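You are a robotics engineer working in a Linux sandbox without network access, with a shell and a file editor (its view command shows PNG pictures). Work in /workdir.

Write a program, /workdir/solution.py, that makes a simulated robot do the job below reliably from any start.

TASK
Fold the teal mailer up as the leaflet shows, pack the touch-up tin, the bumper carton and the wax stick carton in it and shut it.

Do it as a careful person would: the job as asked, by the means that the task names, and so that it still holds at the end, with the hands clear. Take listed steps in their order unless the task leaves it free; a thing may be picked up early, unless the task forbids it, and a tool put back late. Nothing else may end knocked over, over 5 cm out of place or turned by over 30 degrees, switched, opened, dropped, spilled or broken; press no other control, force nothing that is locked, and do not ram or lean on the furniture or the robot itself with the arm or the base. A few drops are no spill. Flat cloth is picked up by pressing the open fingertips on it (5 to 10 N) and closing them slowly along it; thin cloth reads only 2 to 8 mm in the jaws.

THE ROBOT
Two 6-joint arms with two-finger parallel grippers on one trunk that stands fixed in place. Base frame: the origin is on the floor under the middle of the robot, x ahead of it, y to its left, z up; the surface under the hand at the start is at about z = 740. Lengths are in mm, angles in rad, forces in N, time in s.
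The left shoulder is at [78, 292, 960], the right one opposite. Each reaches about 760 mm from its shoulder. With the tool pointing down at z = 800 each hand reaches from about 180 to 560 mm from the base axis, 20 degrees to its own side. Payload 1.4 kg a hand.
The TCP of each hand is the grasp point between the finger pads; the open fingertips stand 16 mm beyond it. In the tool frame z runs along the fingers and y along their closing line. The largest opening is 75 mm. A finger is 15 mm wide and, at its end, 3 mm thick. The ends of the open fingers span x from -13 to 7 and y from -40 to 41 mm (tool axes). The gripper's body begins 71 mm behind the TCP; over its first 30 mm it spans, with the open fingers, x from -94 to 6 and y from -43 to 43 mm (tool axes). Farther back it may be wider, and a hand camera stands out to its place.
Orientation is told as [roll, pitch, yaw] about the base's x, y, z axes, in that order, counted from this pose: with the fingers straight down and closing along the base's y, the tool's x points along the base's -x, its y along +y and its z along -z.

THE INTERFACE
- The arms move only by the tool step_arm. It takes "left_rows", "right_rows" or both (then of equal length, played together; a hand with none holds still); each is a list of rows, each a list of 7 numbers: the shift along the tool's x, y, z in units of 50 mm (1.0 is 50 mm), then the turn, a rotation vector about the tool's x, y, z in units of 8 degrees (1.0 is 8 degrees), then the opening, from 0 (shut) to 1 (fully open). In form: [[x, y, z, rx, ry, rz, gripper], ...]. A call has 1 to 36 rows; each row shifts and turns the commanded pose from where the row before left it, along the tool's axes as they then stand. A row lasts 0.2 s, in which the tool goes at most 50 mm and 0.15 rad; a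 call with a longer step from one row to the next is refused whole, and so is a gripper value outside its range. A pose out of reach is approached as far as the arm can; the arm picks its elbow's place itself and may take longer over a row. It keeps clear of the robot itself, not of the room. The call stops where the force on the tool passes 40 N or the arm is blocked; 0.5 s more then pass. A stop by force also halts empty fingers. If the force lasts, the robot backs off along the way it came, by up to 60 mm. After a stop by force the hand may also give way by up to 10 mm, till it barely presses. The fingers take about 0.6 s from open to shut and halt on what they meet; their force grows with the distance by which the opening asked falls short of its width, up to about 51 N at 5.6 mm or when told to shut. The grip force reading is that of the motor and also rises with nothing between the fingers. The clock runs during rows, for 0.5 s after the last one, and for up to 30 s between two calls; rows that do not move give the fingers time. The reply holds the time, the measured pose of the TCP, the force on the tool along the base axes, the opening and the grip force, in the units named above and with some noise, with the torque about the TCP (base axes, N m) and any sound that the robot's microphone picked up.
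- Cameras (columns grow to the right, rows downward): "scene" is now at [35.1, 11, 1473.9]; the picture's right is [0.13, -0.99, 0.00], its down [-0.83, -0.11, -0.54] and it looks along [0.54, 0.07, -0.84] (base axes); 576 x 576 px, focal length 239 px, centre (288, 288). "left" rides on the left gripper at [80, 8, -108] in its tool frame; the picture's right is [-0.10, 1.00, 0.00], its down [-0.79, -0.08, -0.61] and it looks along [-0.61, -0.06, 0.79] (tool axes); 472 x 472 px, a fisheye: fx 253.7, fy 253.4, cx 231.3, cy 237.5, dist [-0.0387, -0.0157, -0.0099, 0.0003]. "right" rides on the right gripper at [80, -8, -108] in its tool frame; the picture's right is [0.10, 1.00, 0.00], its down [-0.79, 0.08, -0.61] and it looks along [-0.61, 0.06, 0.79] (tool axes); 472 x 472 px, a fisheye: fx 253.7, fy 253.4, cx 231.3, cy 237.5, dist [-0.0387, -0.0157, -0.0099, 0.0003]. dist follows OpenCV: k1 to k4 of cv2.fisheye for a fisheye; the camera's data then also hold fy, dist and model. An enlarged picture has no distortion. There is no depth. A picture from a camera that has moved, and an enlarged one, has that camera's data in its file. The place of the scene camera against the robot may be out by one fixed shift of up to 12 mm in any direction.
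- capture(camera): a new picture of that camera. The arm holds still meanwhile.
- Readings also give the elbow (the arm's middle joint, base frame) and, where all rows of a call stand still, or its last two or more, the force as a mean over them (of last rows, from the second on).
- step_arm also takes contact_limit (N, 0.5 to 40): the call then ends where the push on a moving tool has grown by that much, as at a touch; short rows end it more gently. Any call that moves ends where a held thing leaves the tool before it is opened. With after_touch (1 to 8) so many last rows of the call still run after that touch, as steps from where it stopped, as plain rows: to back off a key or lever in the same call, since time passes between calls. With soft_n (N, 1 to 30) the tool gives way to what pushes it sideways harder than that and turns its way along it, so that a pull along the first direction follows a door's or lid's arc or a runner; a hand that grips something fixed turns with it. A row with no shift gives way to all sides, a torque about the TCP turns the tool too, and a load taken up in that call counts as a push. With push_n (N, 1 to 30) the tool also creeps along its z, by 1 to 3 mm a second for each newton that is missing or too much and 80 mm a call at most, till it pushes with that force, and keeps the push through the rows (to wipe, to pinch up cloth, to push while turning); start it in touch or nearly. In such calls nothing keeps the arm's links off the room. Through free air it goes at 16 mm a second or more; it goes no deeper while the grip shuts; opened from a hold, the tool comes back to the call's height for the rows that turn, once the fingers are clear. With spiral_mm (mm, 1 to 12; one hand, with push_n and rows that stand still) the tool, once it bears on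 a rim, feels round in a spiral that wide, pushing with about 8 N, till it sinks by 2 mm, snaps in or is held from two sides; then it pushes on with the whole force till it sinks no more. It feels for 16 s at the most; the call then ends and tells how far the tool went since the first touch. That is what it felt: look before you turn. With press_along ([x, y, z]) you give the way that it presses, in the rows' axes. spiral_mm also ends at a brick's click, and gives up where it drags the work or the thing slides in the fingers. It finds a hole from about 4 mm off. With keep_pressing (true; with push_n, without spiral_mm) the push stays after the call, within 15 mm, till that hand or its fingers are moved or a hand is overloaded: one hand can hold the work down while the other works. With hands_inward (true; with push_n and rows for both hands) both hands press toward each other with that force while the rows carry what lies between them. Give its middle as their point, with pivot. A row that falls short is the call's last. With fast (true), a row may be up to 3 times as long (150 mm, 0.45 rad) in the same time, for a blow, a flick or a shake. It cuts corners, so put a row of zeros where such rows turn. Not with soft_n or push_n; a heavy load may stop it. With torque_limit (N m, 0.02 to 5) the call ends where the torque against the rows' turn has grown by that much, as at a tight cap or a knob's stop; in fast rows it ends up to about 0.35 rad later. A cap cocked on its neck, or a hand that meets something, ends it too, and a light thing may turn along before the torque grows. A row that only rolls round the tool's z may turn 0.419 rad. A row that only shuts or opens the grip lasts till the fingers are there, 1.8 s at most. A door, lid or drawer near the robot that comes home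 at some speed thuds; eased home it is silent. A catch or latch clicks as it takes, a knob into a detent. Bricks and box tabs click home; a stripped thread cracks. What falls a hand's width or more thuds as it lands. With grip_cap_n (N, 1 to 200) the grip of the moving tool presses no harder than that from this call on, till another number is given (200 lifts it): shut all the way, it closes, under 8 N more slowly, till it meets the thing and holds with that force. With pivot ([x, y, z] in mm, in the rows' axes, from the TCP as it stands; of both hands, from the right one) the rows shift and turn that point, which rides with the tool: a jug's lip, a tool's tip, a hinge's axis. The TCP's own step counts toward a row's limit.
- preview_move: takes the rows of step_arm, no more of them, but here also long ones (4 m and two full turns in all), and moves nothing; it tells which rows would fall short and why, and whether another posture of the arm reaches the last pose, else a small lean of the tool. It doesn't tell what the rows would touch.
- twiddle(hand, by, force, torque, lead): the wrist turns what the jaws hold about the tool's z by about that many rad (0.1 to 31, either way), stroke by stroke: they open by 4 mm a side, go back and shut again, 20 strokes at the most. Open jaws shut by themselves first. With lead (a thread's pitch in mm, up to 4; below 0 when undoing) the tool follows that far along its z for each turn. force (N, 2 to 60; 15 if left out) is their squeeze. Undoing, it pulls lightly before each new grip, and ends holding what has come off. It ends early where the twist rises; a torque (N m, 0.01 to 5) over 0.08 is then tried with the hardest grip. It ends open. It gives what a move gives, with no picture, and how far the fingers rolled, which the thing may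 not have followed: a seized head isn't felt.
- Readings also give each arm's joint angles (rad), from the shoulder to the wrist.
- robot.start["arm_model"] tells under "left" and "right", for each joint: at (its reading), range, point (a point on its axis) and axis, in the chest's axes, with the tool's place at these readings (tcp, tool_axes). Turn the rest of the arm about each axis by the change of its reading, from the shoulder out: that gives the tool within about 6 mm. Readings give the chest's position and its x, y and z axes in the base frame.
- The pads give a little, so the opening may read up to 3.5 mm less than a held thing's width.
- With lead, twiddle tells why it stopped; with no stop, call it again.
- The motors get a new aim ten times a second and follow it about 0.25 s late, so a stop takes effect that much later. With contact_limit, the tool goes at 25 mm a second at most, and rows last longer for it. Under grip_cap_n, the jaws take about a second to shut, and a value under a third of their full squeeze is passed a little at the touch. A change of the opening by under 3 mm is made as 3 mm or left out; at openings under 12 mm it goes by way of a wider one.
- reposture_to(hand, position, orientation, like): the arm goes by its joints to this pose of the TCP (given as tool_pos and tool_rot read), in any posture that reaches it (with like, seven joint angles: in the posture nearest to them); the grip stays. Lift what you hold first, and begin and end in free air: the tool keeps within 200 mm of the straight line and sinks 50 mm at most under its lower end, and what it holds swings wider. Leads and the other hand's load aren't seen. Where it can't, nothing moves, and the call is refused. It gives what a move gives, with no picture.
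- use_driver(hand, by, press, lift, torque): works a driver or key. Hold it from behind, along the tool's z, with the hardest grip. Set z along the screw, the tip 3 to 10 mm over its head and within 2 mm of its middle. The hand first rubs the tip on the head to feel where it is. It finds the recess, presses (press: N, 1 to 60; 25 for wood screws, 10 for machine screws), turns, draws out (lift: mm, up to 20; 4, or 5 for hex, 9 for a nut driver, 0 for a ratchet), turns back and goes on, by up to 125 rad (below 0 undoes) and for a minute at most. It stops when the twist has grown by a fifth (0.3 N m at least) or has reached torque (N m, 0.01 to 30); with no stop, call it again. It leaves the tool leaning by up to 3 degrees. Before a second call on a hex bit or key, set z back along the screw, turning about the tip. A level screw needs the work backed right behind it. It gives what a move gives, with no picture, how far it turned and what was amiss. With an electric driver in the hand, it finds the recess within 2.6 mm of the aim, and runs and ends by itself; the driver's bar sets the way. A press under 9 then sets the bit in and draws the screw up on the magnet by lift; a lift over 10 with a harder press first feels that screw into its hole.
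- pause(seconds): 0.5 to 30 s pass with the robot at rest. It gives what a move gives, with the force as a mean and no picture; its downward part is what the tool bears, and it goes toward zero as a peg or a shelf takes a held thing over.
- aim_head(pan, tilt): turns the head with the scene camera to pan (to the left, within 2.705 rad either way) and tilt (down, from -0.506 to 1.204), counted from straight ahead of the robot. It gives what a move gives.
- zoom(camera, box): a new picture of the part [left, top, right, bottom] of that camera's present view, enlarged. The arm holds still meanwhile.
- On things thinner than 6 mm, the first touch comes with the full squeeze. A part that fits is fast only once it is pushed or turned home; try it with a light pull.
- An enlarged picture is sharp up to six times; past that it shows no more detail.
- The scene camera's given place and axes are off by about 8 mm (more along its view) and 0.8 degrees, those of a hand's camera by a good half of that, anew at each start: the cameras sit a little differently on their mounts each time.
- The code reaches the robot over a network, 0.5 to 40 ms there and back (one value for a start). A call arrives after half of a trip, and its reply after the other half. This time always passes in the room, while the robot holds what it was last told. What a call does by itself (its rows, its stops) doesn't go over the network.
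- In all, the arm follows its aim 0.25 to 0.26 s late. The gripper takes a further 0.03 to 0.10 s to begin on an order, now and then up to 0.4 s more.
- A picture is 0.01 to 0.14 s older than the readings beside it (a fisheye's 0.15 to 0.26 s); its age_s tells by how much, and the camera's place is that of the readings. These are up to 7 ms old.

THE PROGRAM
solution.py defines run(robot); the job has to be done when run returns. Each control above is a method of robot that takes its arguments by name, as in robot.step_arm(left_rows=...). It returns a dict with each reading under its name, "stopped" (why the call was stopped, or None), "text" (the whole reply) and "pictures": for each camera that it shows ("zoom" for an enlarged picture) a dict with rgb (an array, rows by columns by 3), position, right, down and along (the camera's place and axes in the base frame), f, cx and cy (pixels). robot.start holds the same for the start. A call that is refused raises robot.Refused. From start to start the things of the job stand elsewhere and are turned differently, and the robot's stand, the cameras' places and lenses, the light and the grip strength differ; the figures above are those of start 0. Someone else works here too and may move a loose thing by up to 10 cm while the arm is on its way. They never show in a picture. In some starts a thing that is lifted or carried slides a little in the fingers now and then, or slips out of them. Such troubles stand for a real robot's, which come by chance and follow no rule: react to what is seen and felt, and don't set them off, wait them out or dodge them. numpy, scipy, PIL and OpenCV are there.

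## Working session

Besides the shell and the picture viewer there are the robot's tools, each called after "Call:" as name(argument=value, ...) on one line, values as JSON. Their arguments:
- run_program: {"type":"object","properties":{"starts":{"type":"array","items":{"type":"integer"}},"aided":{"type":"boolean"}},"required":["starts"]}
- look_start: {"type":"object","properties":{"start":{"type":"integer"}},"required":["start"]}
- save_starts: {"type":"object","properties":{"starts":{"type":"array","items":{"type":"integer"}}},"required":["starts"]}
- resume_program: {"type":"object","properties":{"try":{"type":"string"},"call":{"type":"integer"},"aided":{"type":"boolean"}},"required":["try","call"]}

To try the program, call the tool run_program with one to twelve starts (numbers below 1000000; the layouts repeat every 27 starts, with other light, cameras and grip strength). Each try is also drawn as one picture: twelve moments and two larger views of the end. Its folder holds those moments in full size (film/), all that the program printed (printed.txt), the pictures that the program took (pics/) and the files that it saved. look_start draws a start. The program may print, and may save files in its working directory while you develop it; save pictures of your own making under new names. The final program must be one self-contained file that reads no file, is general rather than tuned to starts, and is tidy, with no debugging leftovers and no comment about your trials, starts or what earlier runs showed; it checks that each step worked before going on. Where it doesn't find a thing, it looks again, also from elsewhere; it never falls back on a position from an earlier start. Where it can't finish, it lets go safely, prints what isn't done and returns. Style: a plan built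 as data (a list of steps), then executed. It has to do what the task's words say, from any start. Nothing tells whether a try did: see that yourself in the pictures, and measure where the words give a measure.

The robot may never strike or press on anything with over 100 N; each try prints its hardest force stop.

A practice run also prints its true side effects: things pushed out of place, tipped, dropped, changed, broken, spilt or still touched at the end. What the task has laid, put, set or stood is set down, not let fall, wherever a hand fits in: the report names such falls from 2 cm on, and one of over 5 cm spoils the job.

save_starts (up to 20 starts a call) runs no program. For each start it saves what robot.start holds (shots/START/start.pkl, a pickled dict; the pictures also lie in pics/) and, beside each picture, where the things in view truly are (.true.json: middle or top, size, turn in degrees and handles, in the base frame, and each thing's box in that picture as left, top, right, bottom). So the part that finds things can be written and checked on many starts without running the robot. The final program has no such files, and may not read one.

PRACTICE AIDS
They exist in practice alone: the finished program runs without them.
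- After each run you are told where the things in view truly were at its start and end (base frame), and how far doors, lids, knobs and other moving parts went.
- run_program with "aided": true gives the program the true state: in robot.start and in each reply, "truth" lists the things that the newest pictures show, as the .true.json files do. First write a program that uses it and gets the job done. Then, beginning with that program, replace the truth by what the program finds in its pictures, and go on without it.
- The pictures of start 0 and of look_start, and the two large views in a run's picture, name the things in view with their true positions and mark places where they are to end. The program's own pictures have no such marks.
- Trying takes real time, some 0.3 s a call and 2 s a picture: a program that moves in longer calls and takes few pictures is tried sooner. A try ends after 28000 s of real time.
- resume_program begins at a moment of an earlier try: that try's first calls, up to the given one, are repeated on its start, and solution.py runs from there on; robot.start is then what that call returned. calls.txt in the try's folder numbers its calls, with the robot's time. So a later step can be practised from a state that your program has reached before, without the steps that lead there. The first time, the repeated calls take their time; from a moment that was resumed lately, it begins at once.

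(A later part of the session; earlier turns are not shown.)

View /tmp/a.png

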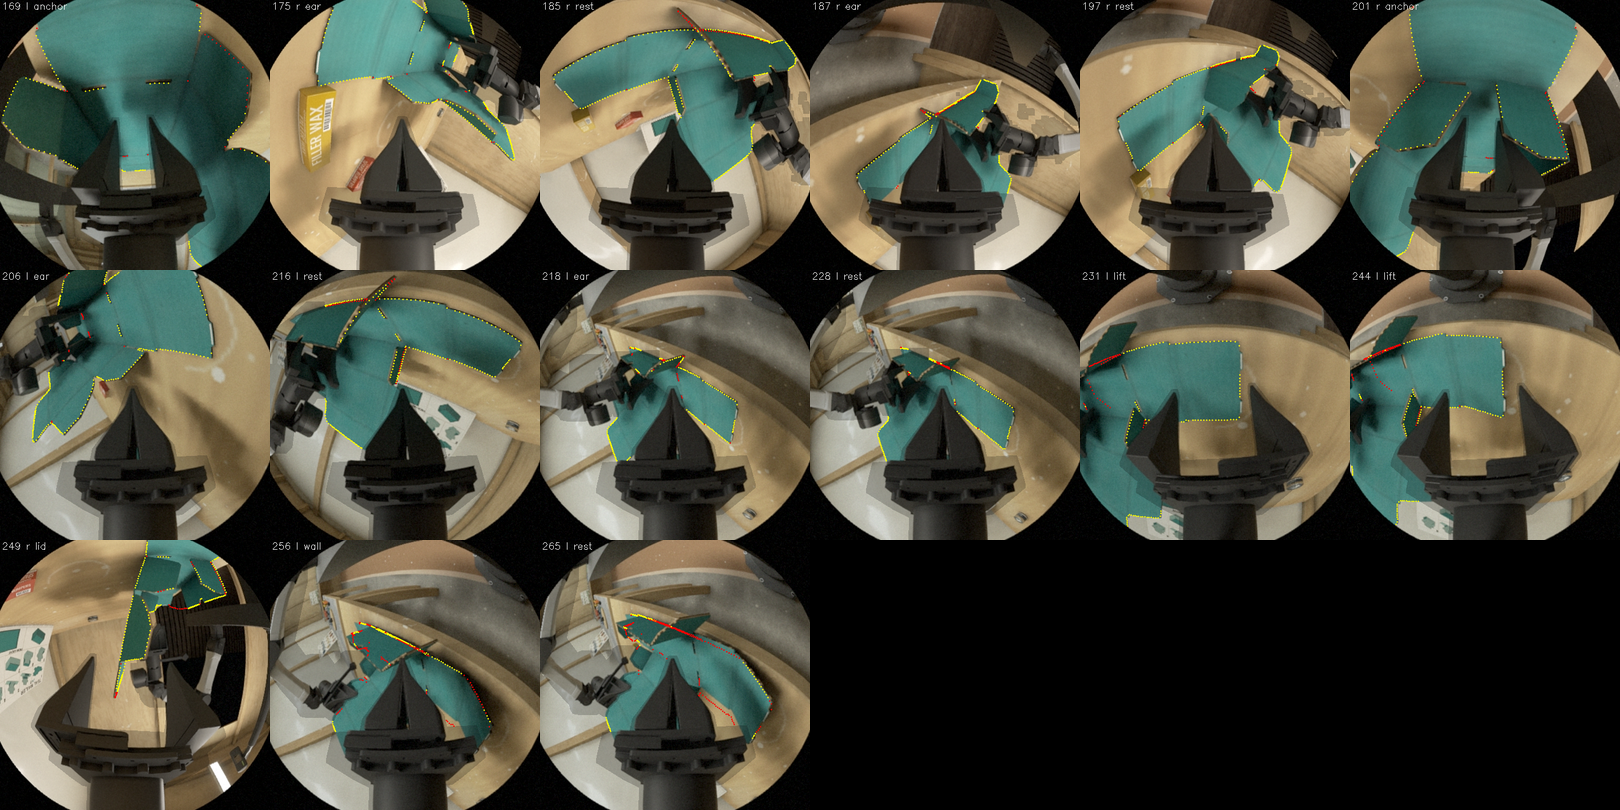

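```bash
cd /workdir; wc -l *.py | tail -50; cat steps.py
```

```text
     9 an9.py
    89 base.py
   136 bot.py
    26 card.py
     4 d1.py
    13 d2.py
    12 d3.py
     7 d4.py
    10 d5.py
    11 d6.py
    51 dev.py
    24 e1.py
    22 e10.py
     6 e11.py
    16 e12.py
     4 e13.py
    15 e14.py
    13 e15.py
     3 e16.py
    14 e17.py
     6 e18.py
     6 e19.py
    18 e2.py
    17 e20.py
    16 e21.py
    15 e22.py
     4 e23.py
     3 e24.py
     6 e25.py
    31 e3.py
     9 e4.py
    39 e5.py
    23 e6.py
    24 e7.py
    15 e8.py
    23 e9.py
   128 geo.py
    16 geo1.py
    31 kin.py
    76 lib0.py
   170 lib1.py
    12 mont.py
    18 mount.py
    20 rect.py
   577 solution.py
   155 steps.py
    15 tr.py
    96 track.py
    59 vis0.py
  2343 total
PARK=Way((260,300,170),ori(270,10,150))
def park(b,h='both'): b.go(h,PARK,frame=DESK)
def drag(b,N,pts={'left':(-120,0),'right':(120,0)}):
    R=ori(300)
    def W(h,X,z,f=None,**k): p=ap(inv(DESK)@X,(*pts[h],0)); return Way((p[0]*SIDE[h],p[1],z),R,0,f,**k)
    b.go({h:[W(h,b.M,70),W(h,b.M,35)] for h in HANDS},frame=DESK)
    for h in HANDS: b.sight(h,'drag')
    b.go({h:[W(h,b.M,8,step=10),W(h,b.M,2,(0,0,-6),step=3)] for h in HANDS},frame=DESK)
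    for i in range(3):
        M=b.M; pts={h:ap(inv(M)@b.a[h].now,TIP)[:2] for h in HANDS}; w={}
        if max(norm(ap(N,(*p,0))-ap(M,(*p,0))) for p in pts.values())<5: break
        for h in HANDS:
            d=(ap(N,(*pts[h],0))-ap(M,(*pts[h],0)))@DESK[:3,:3]*A(SIDE[h],1,1)
            w[h]=[W(h,mix(M,N,t),2,d/max(norm(d),5)*2.5+A(0,0,-6),step=8) for t in np.linspace(0,1,5)[1:]]+[W(h,N,2,(0,0,-6))]
        b.go(w,frame=DESK); b.M=N; far=max(norm(ap(N,(*p,0))-ap(M,(*p,0))) for p in pts.values())
        b.sight('left','dragged',moved=3+far/8); b.sight('right','dragged'); tell(b,'dragged',*HANDS)
    pts={h:ap(inv(b.M)@b.a[h].now,TIP)[:2] for h in HANDS}
    b.go({h:[W(h,b.M,3),W(h,b.M,12),W(h,b.M,70)] for h in HANDS},frame=DESK)
def anchor(b,h,p,R,gap,force=22,over=90,spread=0):
    """presses the mailer onto the table with the fingertips; spreading them props its front wall up from inside"""
    up=-R[:,2]; b.go(h,Way(A(*p,0)+up*over,R,gap/75),Way(A(*p,0)+up*25,R),hold=2); b.sight(h,'anchor'); b.go(h,Way(A(*p,3)+up*6,R,step=8),hold=0)
    if spread: p=A(*p)-A(0,7); b.go(h,Way((*p,8),R,spread/75,step=2),hold=2,trim=1); b.ang['front']=min(b.ang['front'],84)
    b.go(h,*[Way((*p,2),R,f=(0,0,-force*t*t),step=3) for t in np.linspace(.2,1,9)]); b.hold=(h,p,R,force); b.gap=gap; tell(b,'held',h)
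def let_go(b,over=90):
    h,p,R,force=b.hold; up=-R[:,2]; b.go(h,*[Way((*p,2),R,f=(0,0,-force*t*t)) for t in np.linspace(.8,.2,5)],Way((*p,6),R),Way((*p,10),R,getattr(b,'gap',44)/75,step=2),Way(A(*p,0)+up*over,R)); b.hold=None
def braced(b,h,*ways,**k):
    """moves a hand while the one that holds the mailer down pushes back against it"""
    if not b.hold: return b.go(h,*ways,**k)
    o,p,R,force=b.hold
    return b.go({h:ways,o:[Way((*p,2),R,f=(.6*w.f[0],-.6*w.f[1],-force) if w.f is not None else (0,0,-force)) for w in ways]},**k)
def named(h,n): return n if n in PANELS else h+' '+n
def spot(b,h,panel,p,**ang):
    """where a point of the flat blank is, in the right hand's terms"""
    m=A(SIDE[h],1,1); return ap(fold(dict(b.ang,**{named(h,k):x for k,x in ang.items()}))[named(h,panel)],A(*p,0)[:3]*m)*m
def lift(b,h,panels,edge,goal,top=62,finger=-1,tilt=0):
    """bends a flat panel up by its edge: the tip of an open finger bears on the edge, always along the panel"""
    panel=panels[-1]; _,o,d,outline=PANELS[named('right',panel)]; d=A(*d,0); r=(A(*edge)-o)@d[:2]+len(panels)-1; hinge=A(*edge,0)-r*d; out=math.atan2(d[1],d[0])/D
    up=A(0,0,1); moved=2; need=1.05*np.ptp(np.array(outline)@A(d[1],-d[0]))/r; now=0
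    def W(a,x=0,z=0,push=0,bend=0,down=0,**k):
        c,s=cs(a); e=c*d+s*up; R=ori(out+90*finger,8,out+180)@ry(-np.interp(a,(10,40),(0,tilt)))
        gap=np.interp(a,(20,60),(75,55))
        return Way(hinge+(r+x)*e+(z-1+min(a/5,2))*up,R,gap/75,-push*e+bend*(c*up-s*d)-down*up,(3,gap/2*finger,16),**k)
    def height(): return spot(b,h,panel,edge)[2]-MID
    b.go(h,W(0,9,90))
    for attempt in range(6):
        b.go(h,W(0,12,19+height()),hold=2); b.sight(h,'lift',moved=moved,**{p:12 if p==panel else 3 for p in panels}); now=max(math.asin(height()/r)/D,0); tell(b,f'bend {height():.0f}')
        if height()>goal: return b.go(h,W(0,20,100))
        down=4*(now<3); low=-2*(now>=3)
        b.go(h,W(now,6,8,step=7),W(now,6,low,down=down/2,step=3),W(now,6,low,down=down),trim=0 if down else 2)
        braced(b,h,*[W(now,6-6*t,low,11*t,0,down) for t in np.linspace(0,1,9)[1:]]); tell(b,'in',h)
        braced(b,h,W(now,0,low,10,0,down/2),W(now,0,low,8,0,down/4),hold=0); moved=2
        for lo,hi in itertools.pairwise(np.linspace(now,top,4)):
            braced(b,h,*[W(a,0,0,8,need*min((a-now)/15,1),step=4,ang={panel:a}) for a in np.linspace(lo,hi,5)[1:]],hold=0); a=hi; b.picture(h); tell(b,round(a),h)
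            if b.miss(h)@(cs(a)[0]*d+cs(a)[1]*up)<-16: moved=5; break
        else: b.wait(2)
        rest=max(now,(a-15)*.5); braced(b,h,W(a,0,0,4,need),W(a,0),W(a,10,step=8),W(a/2,14,ang={panel:rest}))
    raise Trouble('the edge would not come up')
def raise_back(b,h,top):
    """one open finger goes under the root of the lifted wing and swings the lid and the back wall up"""
    def W(a,r=20,below=0,f=0,w=33,**k):
        X=fold({'back':a,'right wing':w})['right wing']; c,s=cs(np.interp(a,(0,30,100),(-15,5,45)))
        y=X[:3,2]; z=X[:3,:3]@A(-c,-s,0)
        return Way(ap(X,(92.4+r,186,-MID-below)),np.c_[np.cross(y,z),y,z],40/75,y*f,(3,-20,16),**k)
    b.go(h,W(0,110,0,w=45),W(0,85,14),hold=2); b.sight(h,'wing',wing=8); wing=b.ang[h+' wing']
    b.go(h,W(0,66,7+60*math.sin(max(33-wing,0)*D),step=8),W(0,40,6,step=6),W(0,22,3,step=4)); tell(b,'under',h)
    for lo,hi in((0,30),(30,top)):
        b.go(h,*[W(a,f=2,step=10,ang={'back':a,'wing':36}) for a in np.linspace(lo,hi,8)[1:]]); tell(b,hi,h)
    b.wait(3); rest=top*.47
    b.go(h,*[W(a,ang={'back':max(a,rest)}) for a in np.linspace(top,rest,6)[1:]],W(rest-8,30,6),W(rest-8,100,10,ang={'wing':32}),hold=2); b.sight(h,'rest',back=10,lid=6,wing=8); tell(b,'rest')
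def back_way(a,off=0,u=78,**k):
    r=np.interp(a,(0,40,120,150),(128,120,120,105)); c,s=cs(a); yaw=np.interp(a,(0,15,50,90,150),(-22,-18,-5,5,0)); off=off+5
    return Way((u,56.5+r*c+off*s,max(5,r*s-off*c)),rz(yaw)@ori(270,56,180),0,**k)
def crease_back(b,h,top,secs):
    now=b.ang['back']
    b.go(h,back_way(now,15,200),back_way(now,15,170),hold=2); b.sight(h,'lid',back=8); now=b.ang['back']; b.go(h,back_way(now,15))
    for lo,hi in((now,100),(100,135),(135,top)):
        if now<hi<=top and lo<hi: b.go(h,*[back_way(a,ang={'back':a}) for a in np.linspace(max(lo,now),hi,8)[1:]]); tell(b,round(hi),h); snap(b)
    b.wait(secs); tell(b,'waited',h); rest=top*.55
    b.go(h,*[back_way(a,ang={'back':max(a,rest)}) for a in np.linspace(top,rest-12,8)[1:]],back_way(rest-12,0,180),hold=2); b.sight(h,'rest',back=10,lid=6); tell(b,'rest')
def crease_front(b,h,top=152,u=-20):
    """a shut finger takes the lifted front wall by its edge, bends it over and presses it down until its crease has set"""
    def W(a,off=0,f=0,**k):
        c,s=cs(a); C,S=cs(max(a,90)); off+=4.5; R=ori(350,np.interp(a,(60,140),(7,22)),np.interp(a,(60,140),(90,125)))
        return Way((u,-56.4-69*c+12*C-off*S,max(69*s-12*S-off*C,4)),R,0,(0,f*s*(a<141),f*c),**k)
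    def reached(): p=b.where(h)-A(0,-56.4,MID); return math.atan2(p[2]-3,-p[1])/D
    w=W(b.ang['front'],8); b.go(h,Way(w.p+A(0,0,90),w.R,0),Way(w.p+A(0,0,30),w.R),hold=2); b.sight(h,'front',front=8); now=b.ang['front']
    b.go(h,W(now,8,step=8),W(now))
    for lo,hi in((now,90),(90,140)):
        if lo<hi: braced(b,h,*[W(a,f=3,step=10,ang={'front':a}) for a in np.linspace(lo,hi,8)[1:]]); tell(b,hi,h)
    b.go(h,*[W(a,f=f) for a,f in zip(np.linspace(141,150,12),np.linspace(4,27,12))],hold=10); tell(b,f'{reached():.0f}',h)
    for f in(29,30,32,34):
        b.go(h,W(152,f=f),hold=12); b.picture(h); tell(b,f'{f} {reached():.0f} {b.a[h].F}',h)
        if reached()>165: break
    b.wait(3); rest=96; b.ang.update({k+' front ear':-42 for k in HANDS})
    b.go(h,*[W(152,f=f*t) for t in(.8,.6,.4,.2)])
    braced(b,h,*[W(a,ang={'front':max(a,rest)}) for a in np.linspace(top,rest-14,6)[1:]]); w=W(rest-14,5); b.go(h,Way(w.p+A(0,0,60),w.R),hold=2); b.sight(h,'rest',front=8,**{k+'_front_ear':12 for k in HANDS}); tell(b,'rest')
EAR_POSES={'front':((275,58,178),(270,58,172),(270,58,165),(275,58,170)),'back':((280,58,180),(272,58,148),(270,56,110),(270,54,100))}
def fold_ear(b,h,wall,top=142,secs=3):
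    """a shut finger sweeps an ear round its crease, far enough that it springs back to a right angle"""
    ear=wall+' ear'; sv,z=(1,29) if wall=='back' else (-1,22)
    def W(a,off=0,up=0,**k):
        r=np.interp(a,(0,90,140),(44,33,42))
        X=fold({wall:b.ang[wall],'right '+ear:a})['right '+ear]
        R=ori(*[np.interp(a,(0,45,90,150),c) for c in zip(*EAR_POSES[wall])]); off+=np.interp(a,(-45,0),(8,0))
        return Way(ap(X,(100+r,sv*(56.4+z),-MID-4-off))-R[:,2]*up,R,0,**k)
    now=b.ang[h+' '+ear]; b.go(h,W(now,12,up=130),W(now,12,up=55),hold=2); b.sight(h,'ear',**{ear:6,wall:4}); tell(b,'over',h)
    b.go(h,W(now,12,step=12))
    for lo,hi in((now,min(now+50,50)),(min(now+50,50),90),(90,top)):
        b.go(h,*[W(a,step=8,ang={ear:a}) for a in np.linspace(lo,hi,6)[1:]]); b.picture(h); tell(b,hi,h)
    b.wait(secs); rest=top*.57
    b.go(h,*[W(a,step=10,ang={ear:max(a,rest)}) for a in np.linspace(top,rest-10,6)[1:]],W(rest-10,6,up=40),W(rest-10,6,up=70),hold=2); b.sight(h,'rest',**{ear:10,wall:4}); tell(b,'rest')
def firmly(b,h,ways,more=None,most=5):
    """goes through the waypoints one by one, leaning harder on whatever holds the hand back"""
    more=np.zeros(3) if more is None else more
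    for w in ways:
        w.f=more+(0 if w.f is None else A(*w.f)); braced(b,h,w,hold=0); more[:]=np.clip(more-.15*b.miss(h),-most,most)
def lid_way(a,gap=0,out=0,f=(0,0,0),**k):
    X=fold({'back':a})['lid']; R=rx(a-90)@ori(0,70,180)
    return Way(ap(X,(80,56.5+122,0))-R[:,2]*out,R,gap/75,f,**k)
def hold_lid(b,h,force=14):
    """grips the lid and the root of its wing from the side and presses the mailer onto the table by it"""
    a=b.ang['back']; b.go(h,lid_way(max(a,78),75,125),lid_way(max(a,74),75,90),hold=2); b.sight(h,'lid',back=5,lid=3,wing=6); a=b.ang['back']+b.ang['lid']*.4
    b.go(h,lid_way(a,75,40,step=12),lid_way(a,75,0,step=8),trim=1); b.go(h,*[lid_way(a,g) for g in(60,45,30,15,0)],hold=3); b.ang[h+' wing']=0
    b.go(h,*[lid_way(a,f=(0,0,-force*t)) for t in np.linspace(.2,1,5)]); b.hold=None; b.picture(h); tell(b,'lid held',h)
def tilt_lid(b,h,goal,force=14):
    more=np.zeros(3)
    for a in(*np.linspace(b.ang['back'],goal,4)[1:],goal,goal):
        b.go(h,lid_way(a,f=more+A(0,-1.5,-force),ang={'back':a}),hold=0); more[:2]-=.15*b.miss(h)[:2]
    b.picture(h); tell(b,f'tilted {more}',h)
def roll_side(b,h,v=-8,first=False):
    """raises a side wall; one finger then holds it up while the other turns the inner wall over the ears, and the two pinch its tabs home"""
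    def state(outer,bend): return {'outer':outer,'top':bend*bend/360,'inner':bend-bend*bend/360}
    def point(outer,bend,s=38,off=0): return ap(fold({'right '+k:x for k,x in state(outer,bend).items()})['right inner'],(179.2+s,v,-MID-off))
    def W(p,lean,gap,f=(0,0),**k): return Way(p,ry(lean)@ori(270,30,90),gap/75,(-f[0],0,-f[1]),(2,gap/2,16),**k)
    def rising(outer,s,gap): return W(point(outer,50,s,1),57,gap,2.5*cs(65-outer)*(1,-1),step=8,ang=state(outer,50))
    def turning(bend):
        p=point(90,bend); d=p-A(104.8,v,np.interp(bend,(50,180),(52,31))); f=np.interp(bend,(50,90,130,180),(2,2,3.5,3.5)),np.interp(bend,(50,90,150,180),(3,4,2,1))
        return W(p,math.atan2(d[2],-d[0])/D,norm(d),f,step=8,ang=state(90,bend))
    e=spot(b,h,'inner',(247.5,v)); more=np.zeros(3)
    b.go(h,W((290,v,90),57,0),W((270,v,20),57,0),W((e[0]+14,v,6),57,0,step=10),W((max(e[0]-e[2],200),v,6),57,0,step=6),W(point(0,50,30,1),57,0,step=5),W(point(0,50,13,1),57,0,step=5)); tell(b,'under',h)
    for name,path in(('up',[rising(*x) for x in((8,13,0),(20,13,0),(35,13,0),(50,13,0))]),('upright',[rising(*x) for x in((63,16,10),(74,22,30),(83,30,47))]+[turning(50)])):
        firmly(b,h,path,more); b.picture(h); tell(b,f'{name} {more}',h)
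    if first: tilt_lid(b,OTHER[h],91)
    for a in range(60,181,10): w=turning(a); firmly(b,h,[w],more); b.picture(h); tell(b,a,h)
    w.g=5/75; b.go(h,w,hold=6); b.picture(h); tell(b,'pinch',h); snap(b,(0,0,50),200)
    R=w.R; b.go(h,Way((100,v,31),R,40/75,tip=(2,0,16)),Way((100,v,31),R),hold=2); b.picture(h); tell(b,'rolled')
def straighten(b,h,wall,top=92):
    """pushes the front or back wall upright from outside"""
    sv=1 if wall=='back' else -1
    def W(a,off=0,up=0,f=0,**k):
        w=back_way(a,off,**k) if sv>0 else Way(ap(fold({wall:a})[wall],(90,-105,-MID-off-10)),ori(270,56,180),0,**k)
        w.p-=w.R[:,2]*up; w.f=(0,-sv*f,0); return w
    now=b.ang[wall]; b.go(h,W(now,14,150),W(now,14,100 if sv>0 else 60),hold=2); b.sight(h,'wall',**{wall:6}); now=b.ang[wall]
    b.go(h,W(now,14),W(now)); firmly(b,h,[W(a,f=1.5,ang={wall:a}) for a in(*np.linspace(now,top,4)[1:],top)]); b.wait(2); b.picture(h); tell(b,'pushed',h)
    b.go(h,W(top),W(80,10,step=6,ang={wall:82}),W(80,10,100 if sv>0 else 60),hold=2); b.sight(h,'rest',**{wall:6}); tell(b,'rest'); b.go(h,W(80,10,150))
```

```bash
cd /workdir; cat bot.py; cat dev.py; cat mk.sh last.sh; cat e25.py
```

```text
class Trouble(Exception): pass
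TIP=A(2,0,16)
class Way:
    """a waypoint of the right hand in the mailer's frame (the left hand takes its mirror image)"""
    def __init__(s,p,R,g=None,f=None,tip=TIP,ang=None,step=25):
        s.p,s.R,s.g,s.f,s.tip,s.ang,s.step=A(*p),R,g,f,A(*tip),ang,step
    def of(s,h):
        m=A(SIDE[h],1,1); t=A(1,SIDE[h],1); R=m[:,None]*s.R*t
        return T(R,s.p*m-R@(s.tip*t)),s.tip*t,(A(*s.f)*m if s.f is not None else np.zeros(3))
class Arm:
    K=A(80,80,80,12,10,10)
    def lag(s):
        """how far each joint trails its command, going down and going up"""
        W,J,P=s.c.fk(s.qd); weight=np.zeros(6)
        for p,kg,n in((ap(W,(-35,0,-110)),1,6),(P[3],.6,3),(P[2],.9,2)): weight[:n]+=kg*9.81e-3*np.sum(np.cross(p-P,A(0,0,-1))*J[3:].T,1)[:n]
        rub=A(8.2,6.7,9.4,13.6,14.7,14.3)+A(0,2.6,2.3,7.7,15.8,0)*np.abs(weight); sag=A(0,.6,.3,3.5,11.4,0)*weight
        return (-rub-sag)/1000,(rub-sag)/1000
    def __init__(s,h,r):
        s.h=h; s.motor=Chain(r['arm_model'][h]); s.c=Chain(r['arm_model'][h]); s.read(r); s.mount=nominal_mount(h)
        s.cmd=s.now.copy(); s.sent=s.now.copy(); s.qd=s.q.copy(); s.off=np.zeros(6); s.g=s.gap/75; s.load=np.zeros(3); s.tip=TIP; s.short=0
    now=property(lambda s:s.c.fk(s.q)[0])
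    want=property(lambda s:s.c.fk(s.qd)[0])
    def read(s,r):
        h=s.h; s.F=A(*r[h+'_wrist_force']); s.gap=r[h+'_finger_gap']
        s.q=s.motor.ik(T(rpy(r[h+'_tool_rot']),r[h+'_tool_pos']),np.array(r[h+'_joint angles'])[s.c.keep],clip=False)[0]
    def row(s,g):
        qc=s.qd+s.off
        if s.load.any():
            M,J,_=s.c.fk(s.qd); qc=qc+(J[:3].T@s.load+J[3:].T@np.cross(M[:3,:3]@s.tip,s.load))/1000/s.K
        d=inv(s.cmd)@s.motor.fk(np.clip(qc,s.c.lim[:,0]+.01,s.c.lim[:,1]-.01))[0]
        k=min(1,49/(norm(d[:3,3])+1e-9),0.148/(norm(rv(d[:3,:3]))+1e-9))
        t=d[:3,3]*k; w=rv(d[:3,:3])*k; s.cmd=s.cmd@T(vr(w),t); s.g=g
        return [*map(float,t/50),*map(float,w/(8*D)),float(np.clip(g,0,1))]
    def follow(s,M,g):
        q,e=s.c.ik(M,s.qd,s.tip); d=q-s.qd; s.qd=q; s.short=max(s.short,e)
        lo,hi=s.lag(); s.off=np.where(d>0,np.minimum(s.off+d*8,hi),np.maximum(s.off+d*8,lo))
        return s.row(g)
    def trim(s):
        e=s.qd-s.q; lag=s.off+e; lo,hi=s.lag()
        s.off=np.clip(np.where(e>.0012,np.maximum(lag,hi),np.where(e<-.0012,np.minimum(lag,lo),s.off)),lo*2,hi*2)
        return s.row(s.g)
    def still(s): return [0]*6+[s.g]
    def parts(s): return armparts(s.h,s.c,s.q,s.gap)
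class Bot:
    def __init__(s,robot):
        s.robot=robot; s.r=robot.start; s.truth=s.r.get('truth',[]); s.a={h:Arm(h,s.r) for h in HANDS}; s.n=0; s.ang={h:0. for h in HINGES}; s.M=np.eye(4)
        s.x=np.zeros(21); s.P=np.diag(np.r_[1,1,.01,np.tile(np.r_[A(.7,1,1,3,3,4)*D,6,4,3],2)]**2)
    def place(s,M,mm=15,deg=3):
        s.M=M; s.P[:3]=0; s.P[:,:3]=0; s.unsure(mm,deg)
    def unsure(s,mm,deg): s.P[:3,:3]+=np.diag(A(mm,mm,deg*D)**2)
    def where(s,h): a=s.a[h]; return ap(inv(s.M)@a.now,a.tip)*A(SIDE[h],1,1)
    def miss(s,h): a=s.a[h]; return s.M[:3,:3].T@(ap(a.now,a.tip)-ap(a.want,a.tip))*A(SIDE[h],1,1)
    def take(s,r):
        s.n+=1; s.r=r; s.truth=r.get('truth',s.truth)
        for a in s.a.values(): a.read(r)
        trace(s)
    def play(s,rows):
        for i in range(0,len(next(iter(rows.values()))),36):
            part={h:rows[h][i:i+36] for h in rows}
            r=s.robot.step_arm(**{h+'_rows':part[h] for h in rows}); s.take(r)
            short={h:re.search(r'row (\d+):.*?short by ([\d.]+) mm and ([\d.]+) rad',r.get(h+' hand out of reach, approached as far as the arm can','')) for h in rows}
            last=min([int(m[1]) for m in short.values() if m]+[99])
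            for h in rows:
                a=s.a[h]
                for k,x in enumerate(part[h][:last]):
                    t=A(*x[:3])*50; w=A(*x[3:6])*8*D; f=1
                    if short[h] and k==last-1:
                        f=1-(float(short[h][2])/norm(t) if norm(t)>100*norm(w) else float(short[h][3])/(norm(w)+1e-9))
                    a.sent=a.sent@T(vr(w*max(f,0)),t*max(f,0))
                if r['stopped']: a.sent=a.motor.fk(a.q)[0]
            if last<99 or r['stopped']:
                for h in rows:
                    a=s.a[h]; a.cmd=a.sent.copy(); a.qd=a.q.copy(); a.off=a.motor.ik(a.cmd,a.q,clip=False)[0]-a.q; a.load=np.zeros(3)
                return False
        return True
    def go(s,h,*ways,hold=1,trim=0,frame=None):
        """h: a hand, 'both', or {hand: waypoints}"""
        ways=h if isinstance(h,dict) else {k:ways for k in(HANDS if h=='both' else (h,))}
        rows={k:[] for k in ways}; F=s.M if frame is None else frame
        for i in range(max(map(len,ways.values()))):
            legs={}; n=1
            for k,w in ways.items():
                w=w[min(i,len(w)-1)]; a=s.a[k]; N,tip,f=w.of(k); N=F@N; d=inv(a.want)@N
                n=max(n,math.ceil(norm(ap(d,tip)-tip)/w.step-.01),math.ceil(norm(rv(d[:3,:3]))/D/6-.01)); a.tip=tip
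                legs[k]=(a.want@T(p=tip),N@T(p=tip),a.g,a.g if w.g is None else w.g,a.load,F[:3,:3]@f,dict(s.ang),w.ang or {})
            for j in range(1,n+1):
                t=j/n
                for k,(M,N,g0,g1,f0,f1,a0,a1) in legs.items():
                    a=s.a[k]; a.load=f0+(f1-f0)*t; rows[k].append(a.follow(mix(M,N,t)@T(p=-a.tip),g0+(g1-g0)*t))
                    for c,x in a1.items():
                        c=c if c in a0 else k+' '+c; s.ang[c]=a0[c]+(x-a0[c])*t
                planned(s)
        for k in ways: rows[k]+=[s.a[k].row(s.a[k].g) for _ in range(hold)]
        for k in ways:
            if s.a[k].short>2: log('UNREACH',k,round(s.a[k].short),s.a[k].qd/D)
            s.a[k].short=0
        if not s.play(rows): return False
        for i in range(trim):
            bad=[k for k in ways if norm(s.miss(k))>1]
            if not bad: break
            s.play({k:[s.a[k].trim(),s.a[k].still()] for k in bad})
        return True
    def wait(s,t): s.take(s.robot.pause(seconds=t))
    def picture(s,h):
        r=s.robot.capture(camera=h); s.n+=1; s.truth=r.get('truth',s.truth); return r['pictures'][h]
    def view(s,h,pic=None):
        a=s.a[h]; own=a.parts()
        return View(pic or s.picture(h),s.a[OTHER[h]].parts().values(),[v for k,v in own.items() if k[0]=='f' and k!='fore' or k in('rail','motor')],a.now@a.mount)
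    def calibrate(s,h,pic):
        E,sharp,miss=find_mount(h,pic,nominal_mount(h))
        if sharp>.25 and miss<1.5: s.a[h].mount=E
        log('mount',h,E[:3,3],round(sharp,2),round(miss,1))
    def sight(s,h,tag='',moved=1.5,pic=None,**loose):
        """looks at the mailer with a hand's camera and corrects its place, its creases and the arm's joint errors"""
        a=s.a[h]; v=s.view(h,pic); L={c:(.5 if abs(x)<1 else 3) for c,x in s.ang.items()}
        for k,x in loose.items(): k=k.replace('_',' '); L[k if k in L else h+' '+k]=x
        s.unsure(moved,moved/3); W,J,_=a.c.fk(a.q); Rt=v.pose[:3,:3].T; own=slice(3,12) if h=='left' else slice(12,21)
        def twist(p): return np.block([[Rt,-Rt@skew(v.pose[:3,3]-p)],[0*Rt,Rt]])
        H=np.zeros((6,21)); H[:,:3]=twist(s.M[:3,3])[:,[0,1,5]]; H[:,own]=-twist(W[:3,3])@np.c_[J,np.eye(6,3)]
        play=twist(ap(W,TIP))*A(1.3,1.3,1.3,.4*D,.4*D,.4*D); S=H@s.P@H.T+play@play.T
        G=inv(v.pose)@s.M; ang=dict(s.ang); r=refine(v,G,ang,L,S)
        for c in HINGES:
            if L[c]>3 and r['good'][c]<.7*r['seen'][c]+4:
                span=np.arange(max(s.ang[c]-4*L[c],-3 if s.ang[c]>=0 else -70),min(s.ang[c]+4*L[c],178),2.5); guess=dict(ang,**{c:span[scan(v,r['G'],r['ang'],c,span).argmax()]})
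                t=refine(v,G,guess,L,S)
                if t['count']>r['count']+3: r,ang=t,guess
        old=s.where(h); r['ok']=r['count']>40 and r['share']>.45
        if r['ok']:
            K=s.P@H.T@inv(S); dx=K@r['x']; s.P=s.P-K@(S-r['C'])@K.T; s.x+=dx; s.M=flat(*(s.M[:2,3]+dx[:2]),yaw_of(s.M)+dx[2]/D)
            for b,x in zip(s.a.values(),dx[3:].reshape(2,9)): b.c.bias=b.c.bias+x[:6]; b.c.shift=b.c.shift+x[6:]
            a.c.shift=s.x[own][6:]; a.c.shift=a.c.shift+ap(s.M@inv(a.mount@r['G']),a.tip)-ap(a.now,a.tip)
            for c in HINGES:
                if L[c]>1 and r['sure'][c]<.7*L[c]: s.ang[c]=r['ang'][c]
        sighted(s,h,v,r,old,tag)
        if not r['ok']: raise Trouble('lost sight of the mailer')
        return r
_log=open('log.txt','w'); _trace=[]
def log(*a): _log.write(' '.join(str(x) for x in a)+'\n'); _log.flush()
def planned(b): pass
def abbr(k): return ''.join(w[0] for w in k.split()) if ' ' in k else k
def truth_of(truth):
    P={t['name']:t for t in truth}; m=P.get('teal mailer')
    return m and flat(*m['centre'][:2],m['yaw']),{short(k):t['now'] for k,t in P.items() if 'now' in t}
def trace(b):
    r=b.r; odd=[k[:30]+':'+str(v)[:150] for k,v in r.items() if not(k.startswith(('left_','right_','chest','head','left joints','right joints','stop')) or k in('text','clock','pictures','truth'))]
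    if r['stopped'] or odd: log('!!',b.n,r['stopped'] or '',*odd)
    M,Z=truth_of(b.truth); b.tang=dict(getattr(b,'tang',{}),**Z)
    if M is not None: b.tM=M
    _trace.append(dict(n=b.n,M=getattr(b,'tM',None),ang=dict(b.tang),q={h:(a.q,a.gap,a.c.bias,a.c.shift) for h,a in b.a.items()})); pickle.dump(_trace,open('trace.pkl','wb'))
def tell(b,tag='',*hs):
    M,Z=truth_of(b.truth); m=[t for t in b.truth if t['name']=='teal mailer']
    o=f"m{[int(x) for x in m[0]['centre']]}{m[0]['yaw']:.0f}"+(f" tilt{m[0]['tilt']}" if m[0]['tilt'] else '') if m else ''
    last=getattr(b,'told',{}); b.told=dict(last,**Z)
    log(f'[{b.n}]',tag,o,*[f"{abbr(k)}={x:.0f}" for k,x in sorted(Z.items()) if abs(x-last.get(k,0))>=1],*[f"| {h[0]} {b.where(h)} e{b.miss(h)} g{b.a[h].gap:.0f}" for h in hs])
def overlay(v,G,ang,k=1):
    im=(255*(v.rgb/255)**.75).astype(np.uint8); im[~v.free]=im[~v.free]*.8; im=cv2.resize(im,None,fx=k,fy=k); i,P,q,n,b,X=v.rim(G,ang); d,ok=v.match(q,n,3)
    for p,g,o in zip(q,ok&(abs(d)<1.3),v.open(q)):
        if o: cv2.circle(im,tuple((p*k).astype(int)),1,(255,255,0) if g else (255,0,0),-1)
    return im
def sighted(b,h,v,r,old,tag):
    a=b.a[h]; im=overlay(v,r['G'],r['ang']); cv2.putText(im,f'{b.n} {h[0]} {tag}',(3,16),0,.55,(255,255,255),1); Image.fromarray(im).save(f'v{b.n:03d}.png')
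    Z=truth_of(b.truth)[1]
    pickle.dump(dict(pic=v.cam.pic,pose=v.pose,free=v.free,M=b.M,G=r['G'],ang=r['ang'],tang=dict(getattr(b,'tang',{}),**Z),h=h),open(f'v{b.n:03d}.pkl','wb'))
    log(f'[{b.n}] see',h[0],tag,r['count'],round(r['share'],2),b.where(h)-old,*[f"{abbr(k)}:{b.ang[k]:.0f}/{x:.0f}" for k,x in Z.items() if abs(b.ang[k]-x)>2])
def snap(b,P=(0,0,60),half=220):
    if not hasattr(b,'sc'): b.sc=b.picture('scene')
    c=Cam(b.sc); P=ap(b.M,P); u,v=c.proj(P); w=c.f[0]*half/norm(P-c.p); b.n+=1
    Image.fromarray(b.robot.zoom(camera='scene',box=[float(x) for x in(u-w,v-w,u+w,v+w)])['pictures']['zoom']['rgb']).save(f'v{b.n:03d}.png')
def save(b,name):
    d=dict(vars(b),robot=None,a={h:dict(vars(a),c=vars(a.c),motor=vars(a.motor)) for h,a in b.a.items()}); pickle.dump(d,open(name+'.ck','wb')); log('SAVED',name,b.n)
def load(robot,path):
    b=Bot.__new__(Bot); d=pickle.load(open(path,'rb')); vars(b).update(d); b.robot=robot; b.a={}
    for h,v in d['a'].items():
        a=Arm.__new__(Arm); vars(a).update(v); a.c=Chain.__new__(Chain); vars(a.c).update(v['c']); a.motor=Chain.__new__(Chain); vars(a.motor).update(v['motor']); b.a[h]=a
    return b
def run(robot):
    try: main(robot)
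    except Trouble as e: log('TROUBLE',e)
def begin(robot):
    b=Bot(robot); M=truth_of(b.truth)[0]; b.place(M)
    for h in HANDS: b.calibrate(h,robot.start['pictures'][h])
    for h in HANDS: b.sight(h,'start',pic=robot.start['pictures'][h])
    return b
def tipview(b,h,half=35,P=None):
    a=b.a[h]; c=Cam(b.r.get('pictures',{}).get(h) or b.picture(h)); X=ap(inv(a.mount),a.tip) if P is None else ap(inv(a.now@a.mount)@b.M,P); u,v=c.pix(X); w=c.f[0]*half/norm(X); b.n+=1
    r=b.robot.zoom(camera=h,box=[float(x) for x in(u-w,v-w,u+w,v+w)]); b.truth=r.get('truth',b.truth); im=(255*(r['pictures']['zoom']['rgb']/255)**.7).astype(np.uint8)
    cv2.putText(im,f'{b.n} {h[0]}',(3,24),0,.8,(255,255,255),2); Image.fromarray(im).save(f'v{b.n:03d}.png')
#!/bin/bash
cd /workdir; cat base.py card.py track.py mount.py bot.py steps.py dev.py "$@" > solution.py
#!/bin/bash
# usage: last.sh [cols size glob]
d=$(ls -d /workdir/runs/* | tail -1); cd $d; echo $d
[ -z "$NOP" ] && cat log.txt
f=$(ls ${3:-v*.png} 2>/dev/null); [ -n "$f" ] && python3 /workdir/mont.py /tmp/a.png ${1:-4} ${2:-400} $f
def main(robot):
    b=load(robot,'/workdir/runs/063_start0/c7.ck'); SWAP=Way((230,-30,190),ori(300,30,180))
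    b.go('both',SWAP); anchor(b,'left',(50,2),ori(0,26,180),30,spread=68); fold_ear(b,'right','back'); fold_ear(b,'right','front'); let_go(b)
    b.go('both',SWAP); anchor(b,'right',(50,2),ori(0,26,180),30,spread=68); fold_ear(b,'left','back'); fold_ear(b,'left','front'); save(b,'c8')
    lift(b,'left',('outer','top','inner'),(247.5,-5),14,64,tilt=24); let_go(b); b.go('right',SWAP); save(b,'c9')
    hold_lid(b,'right'); straighten(b,'left','front'); roll_side(b,'left',first=True); save(b,'c10')
```

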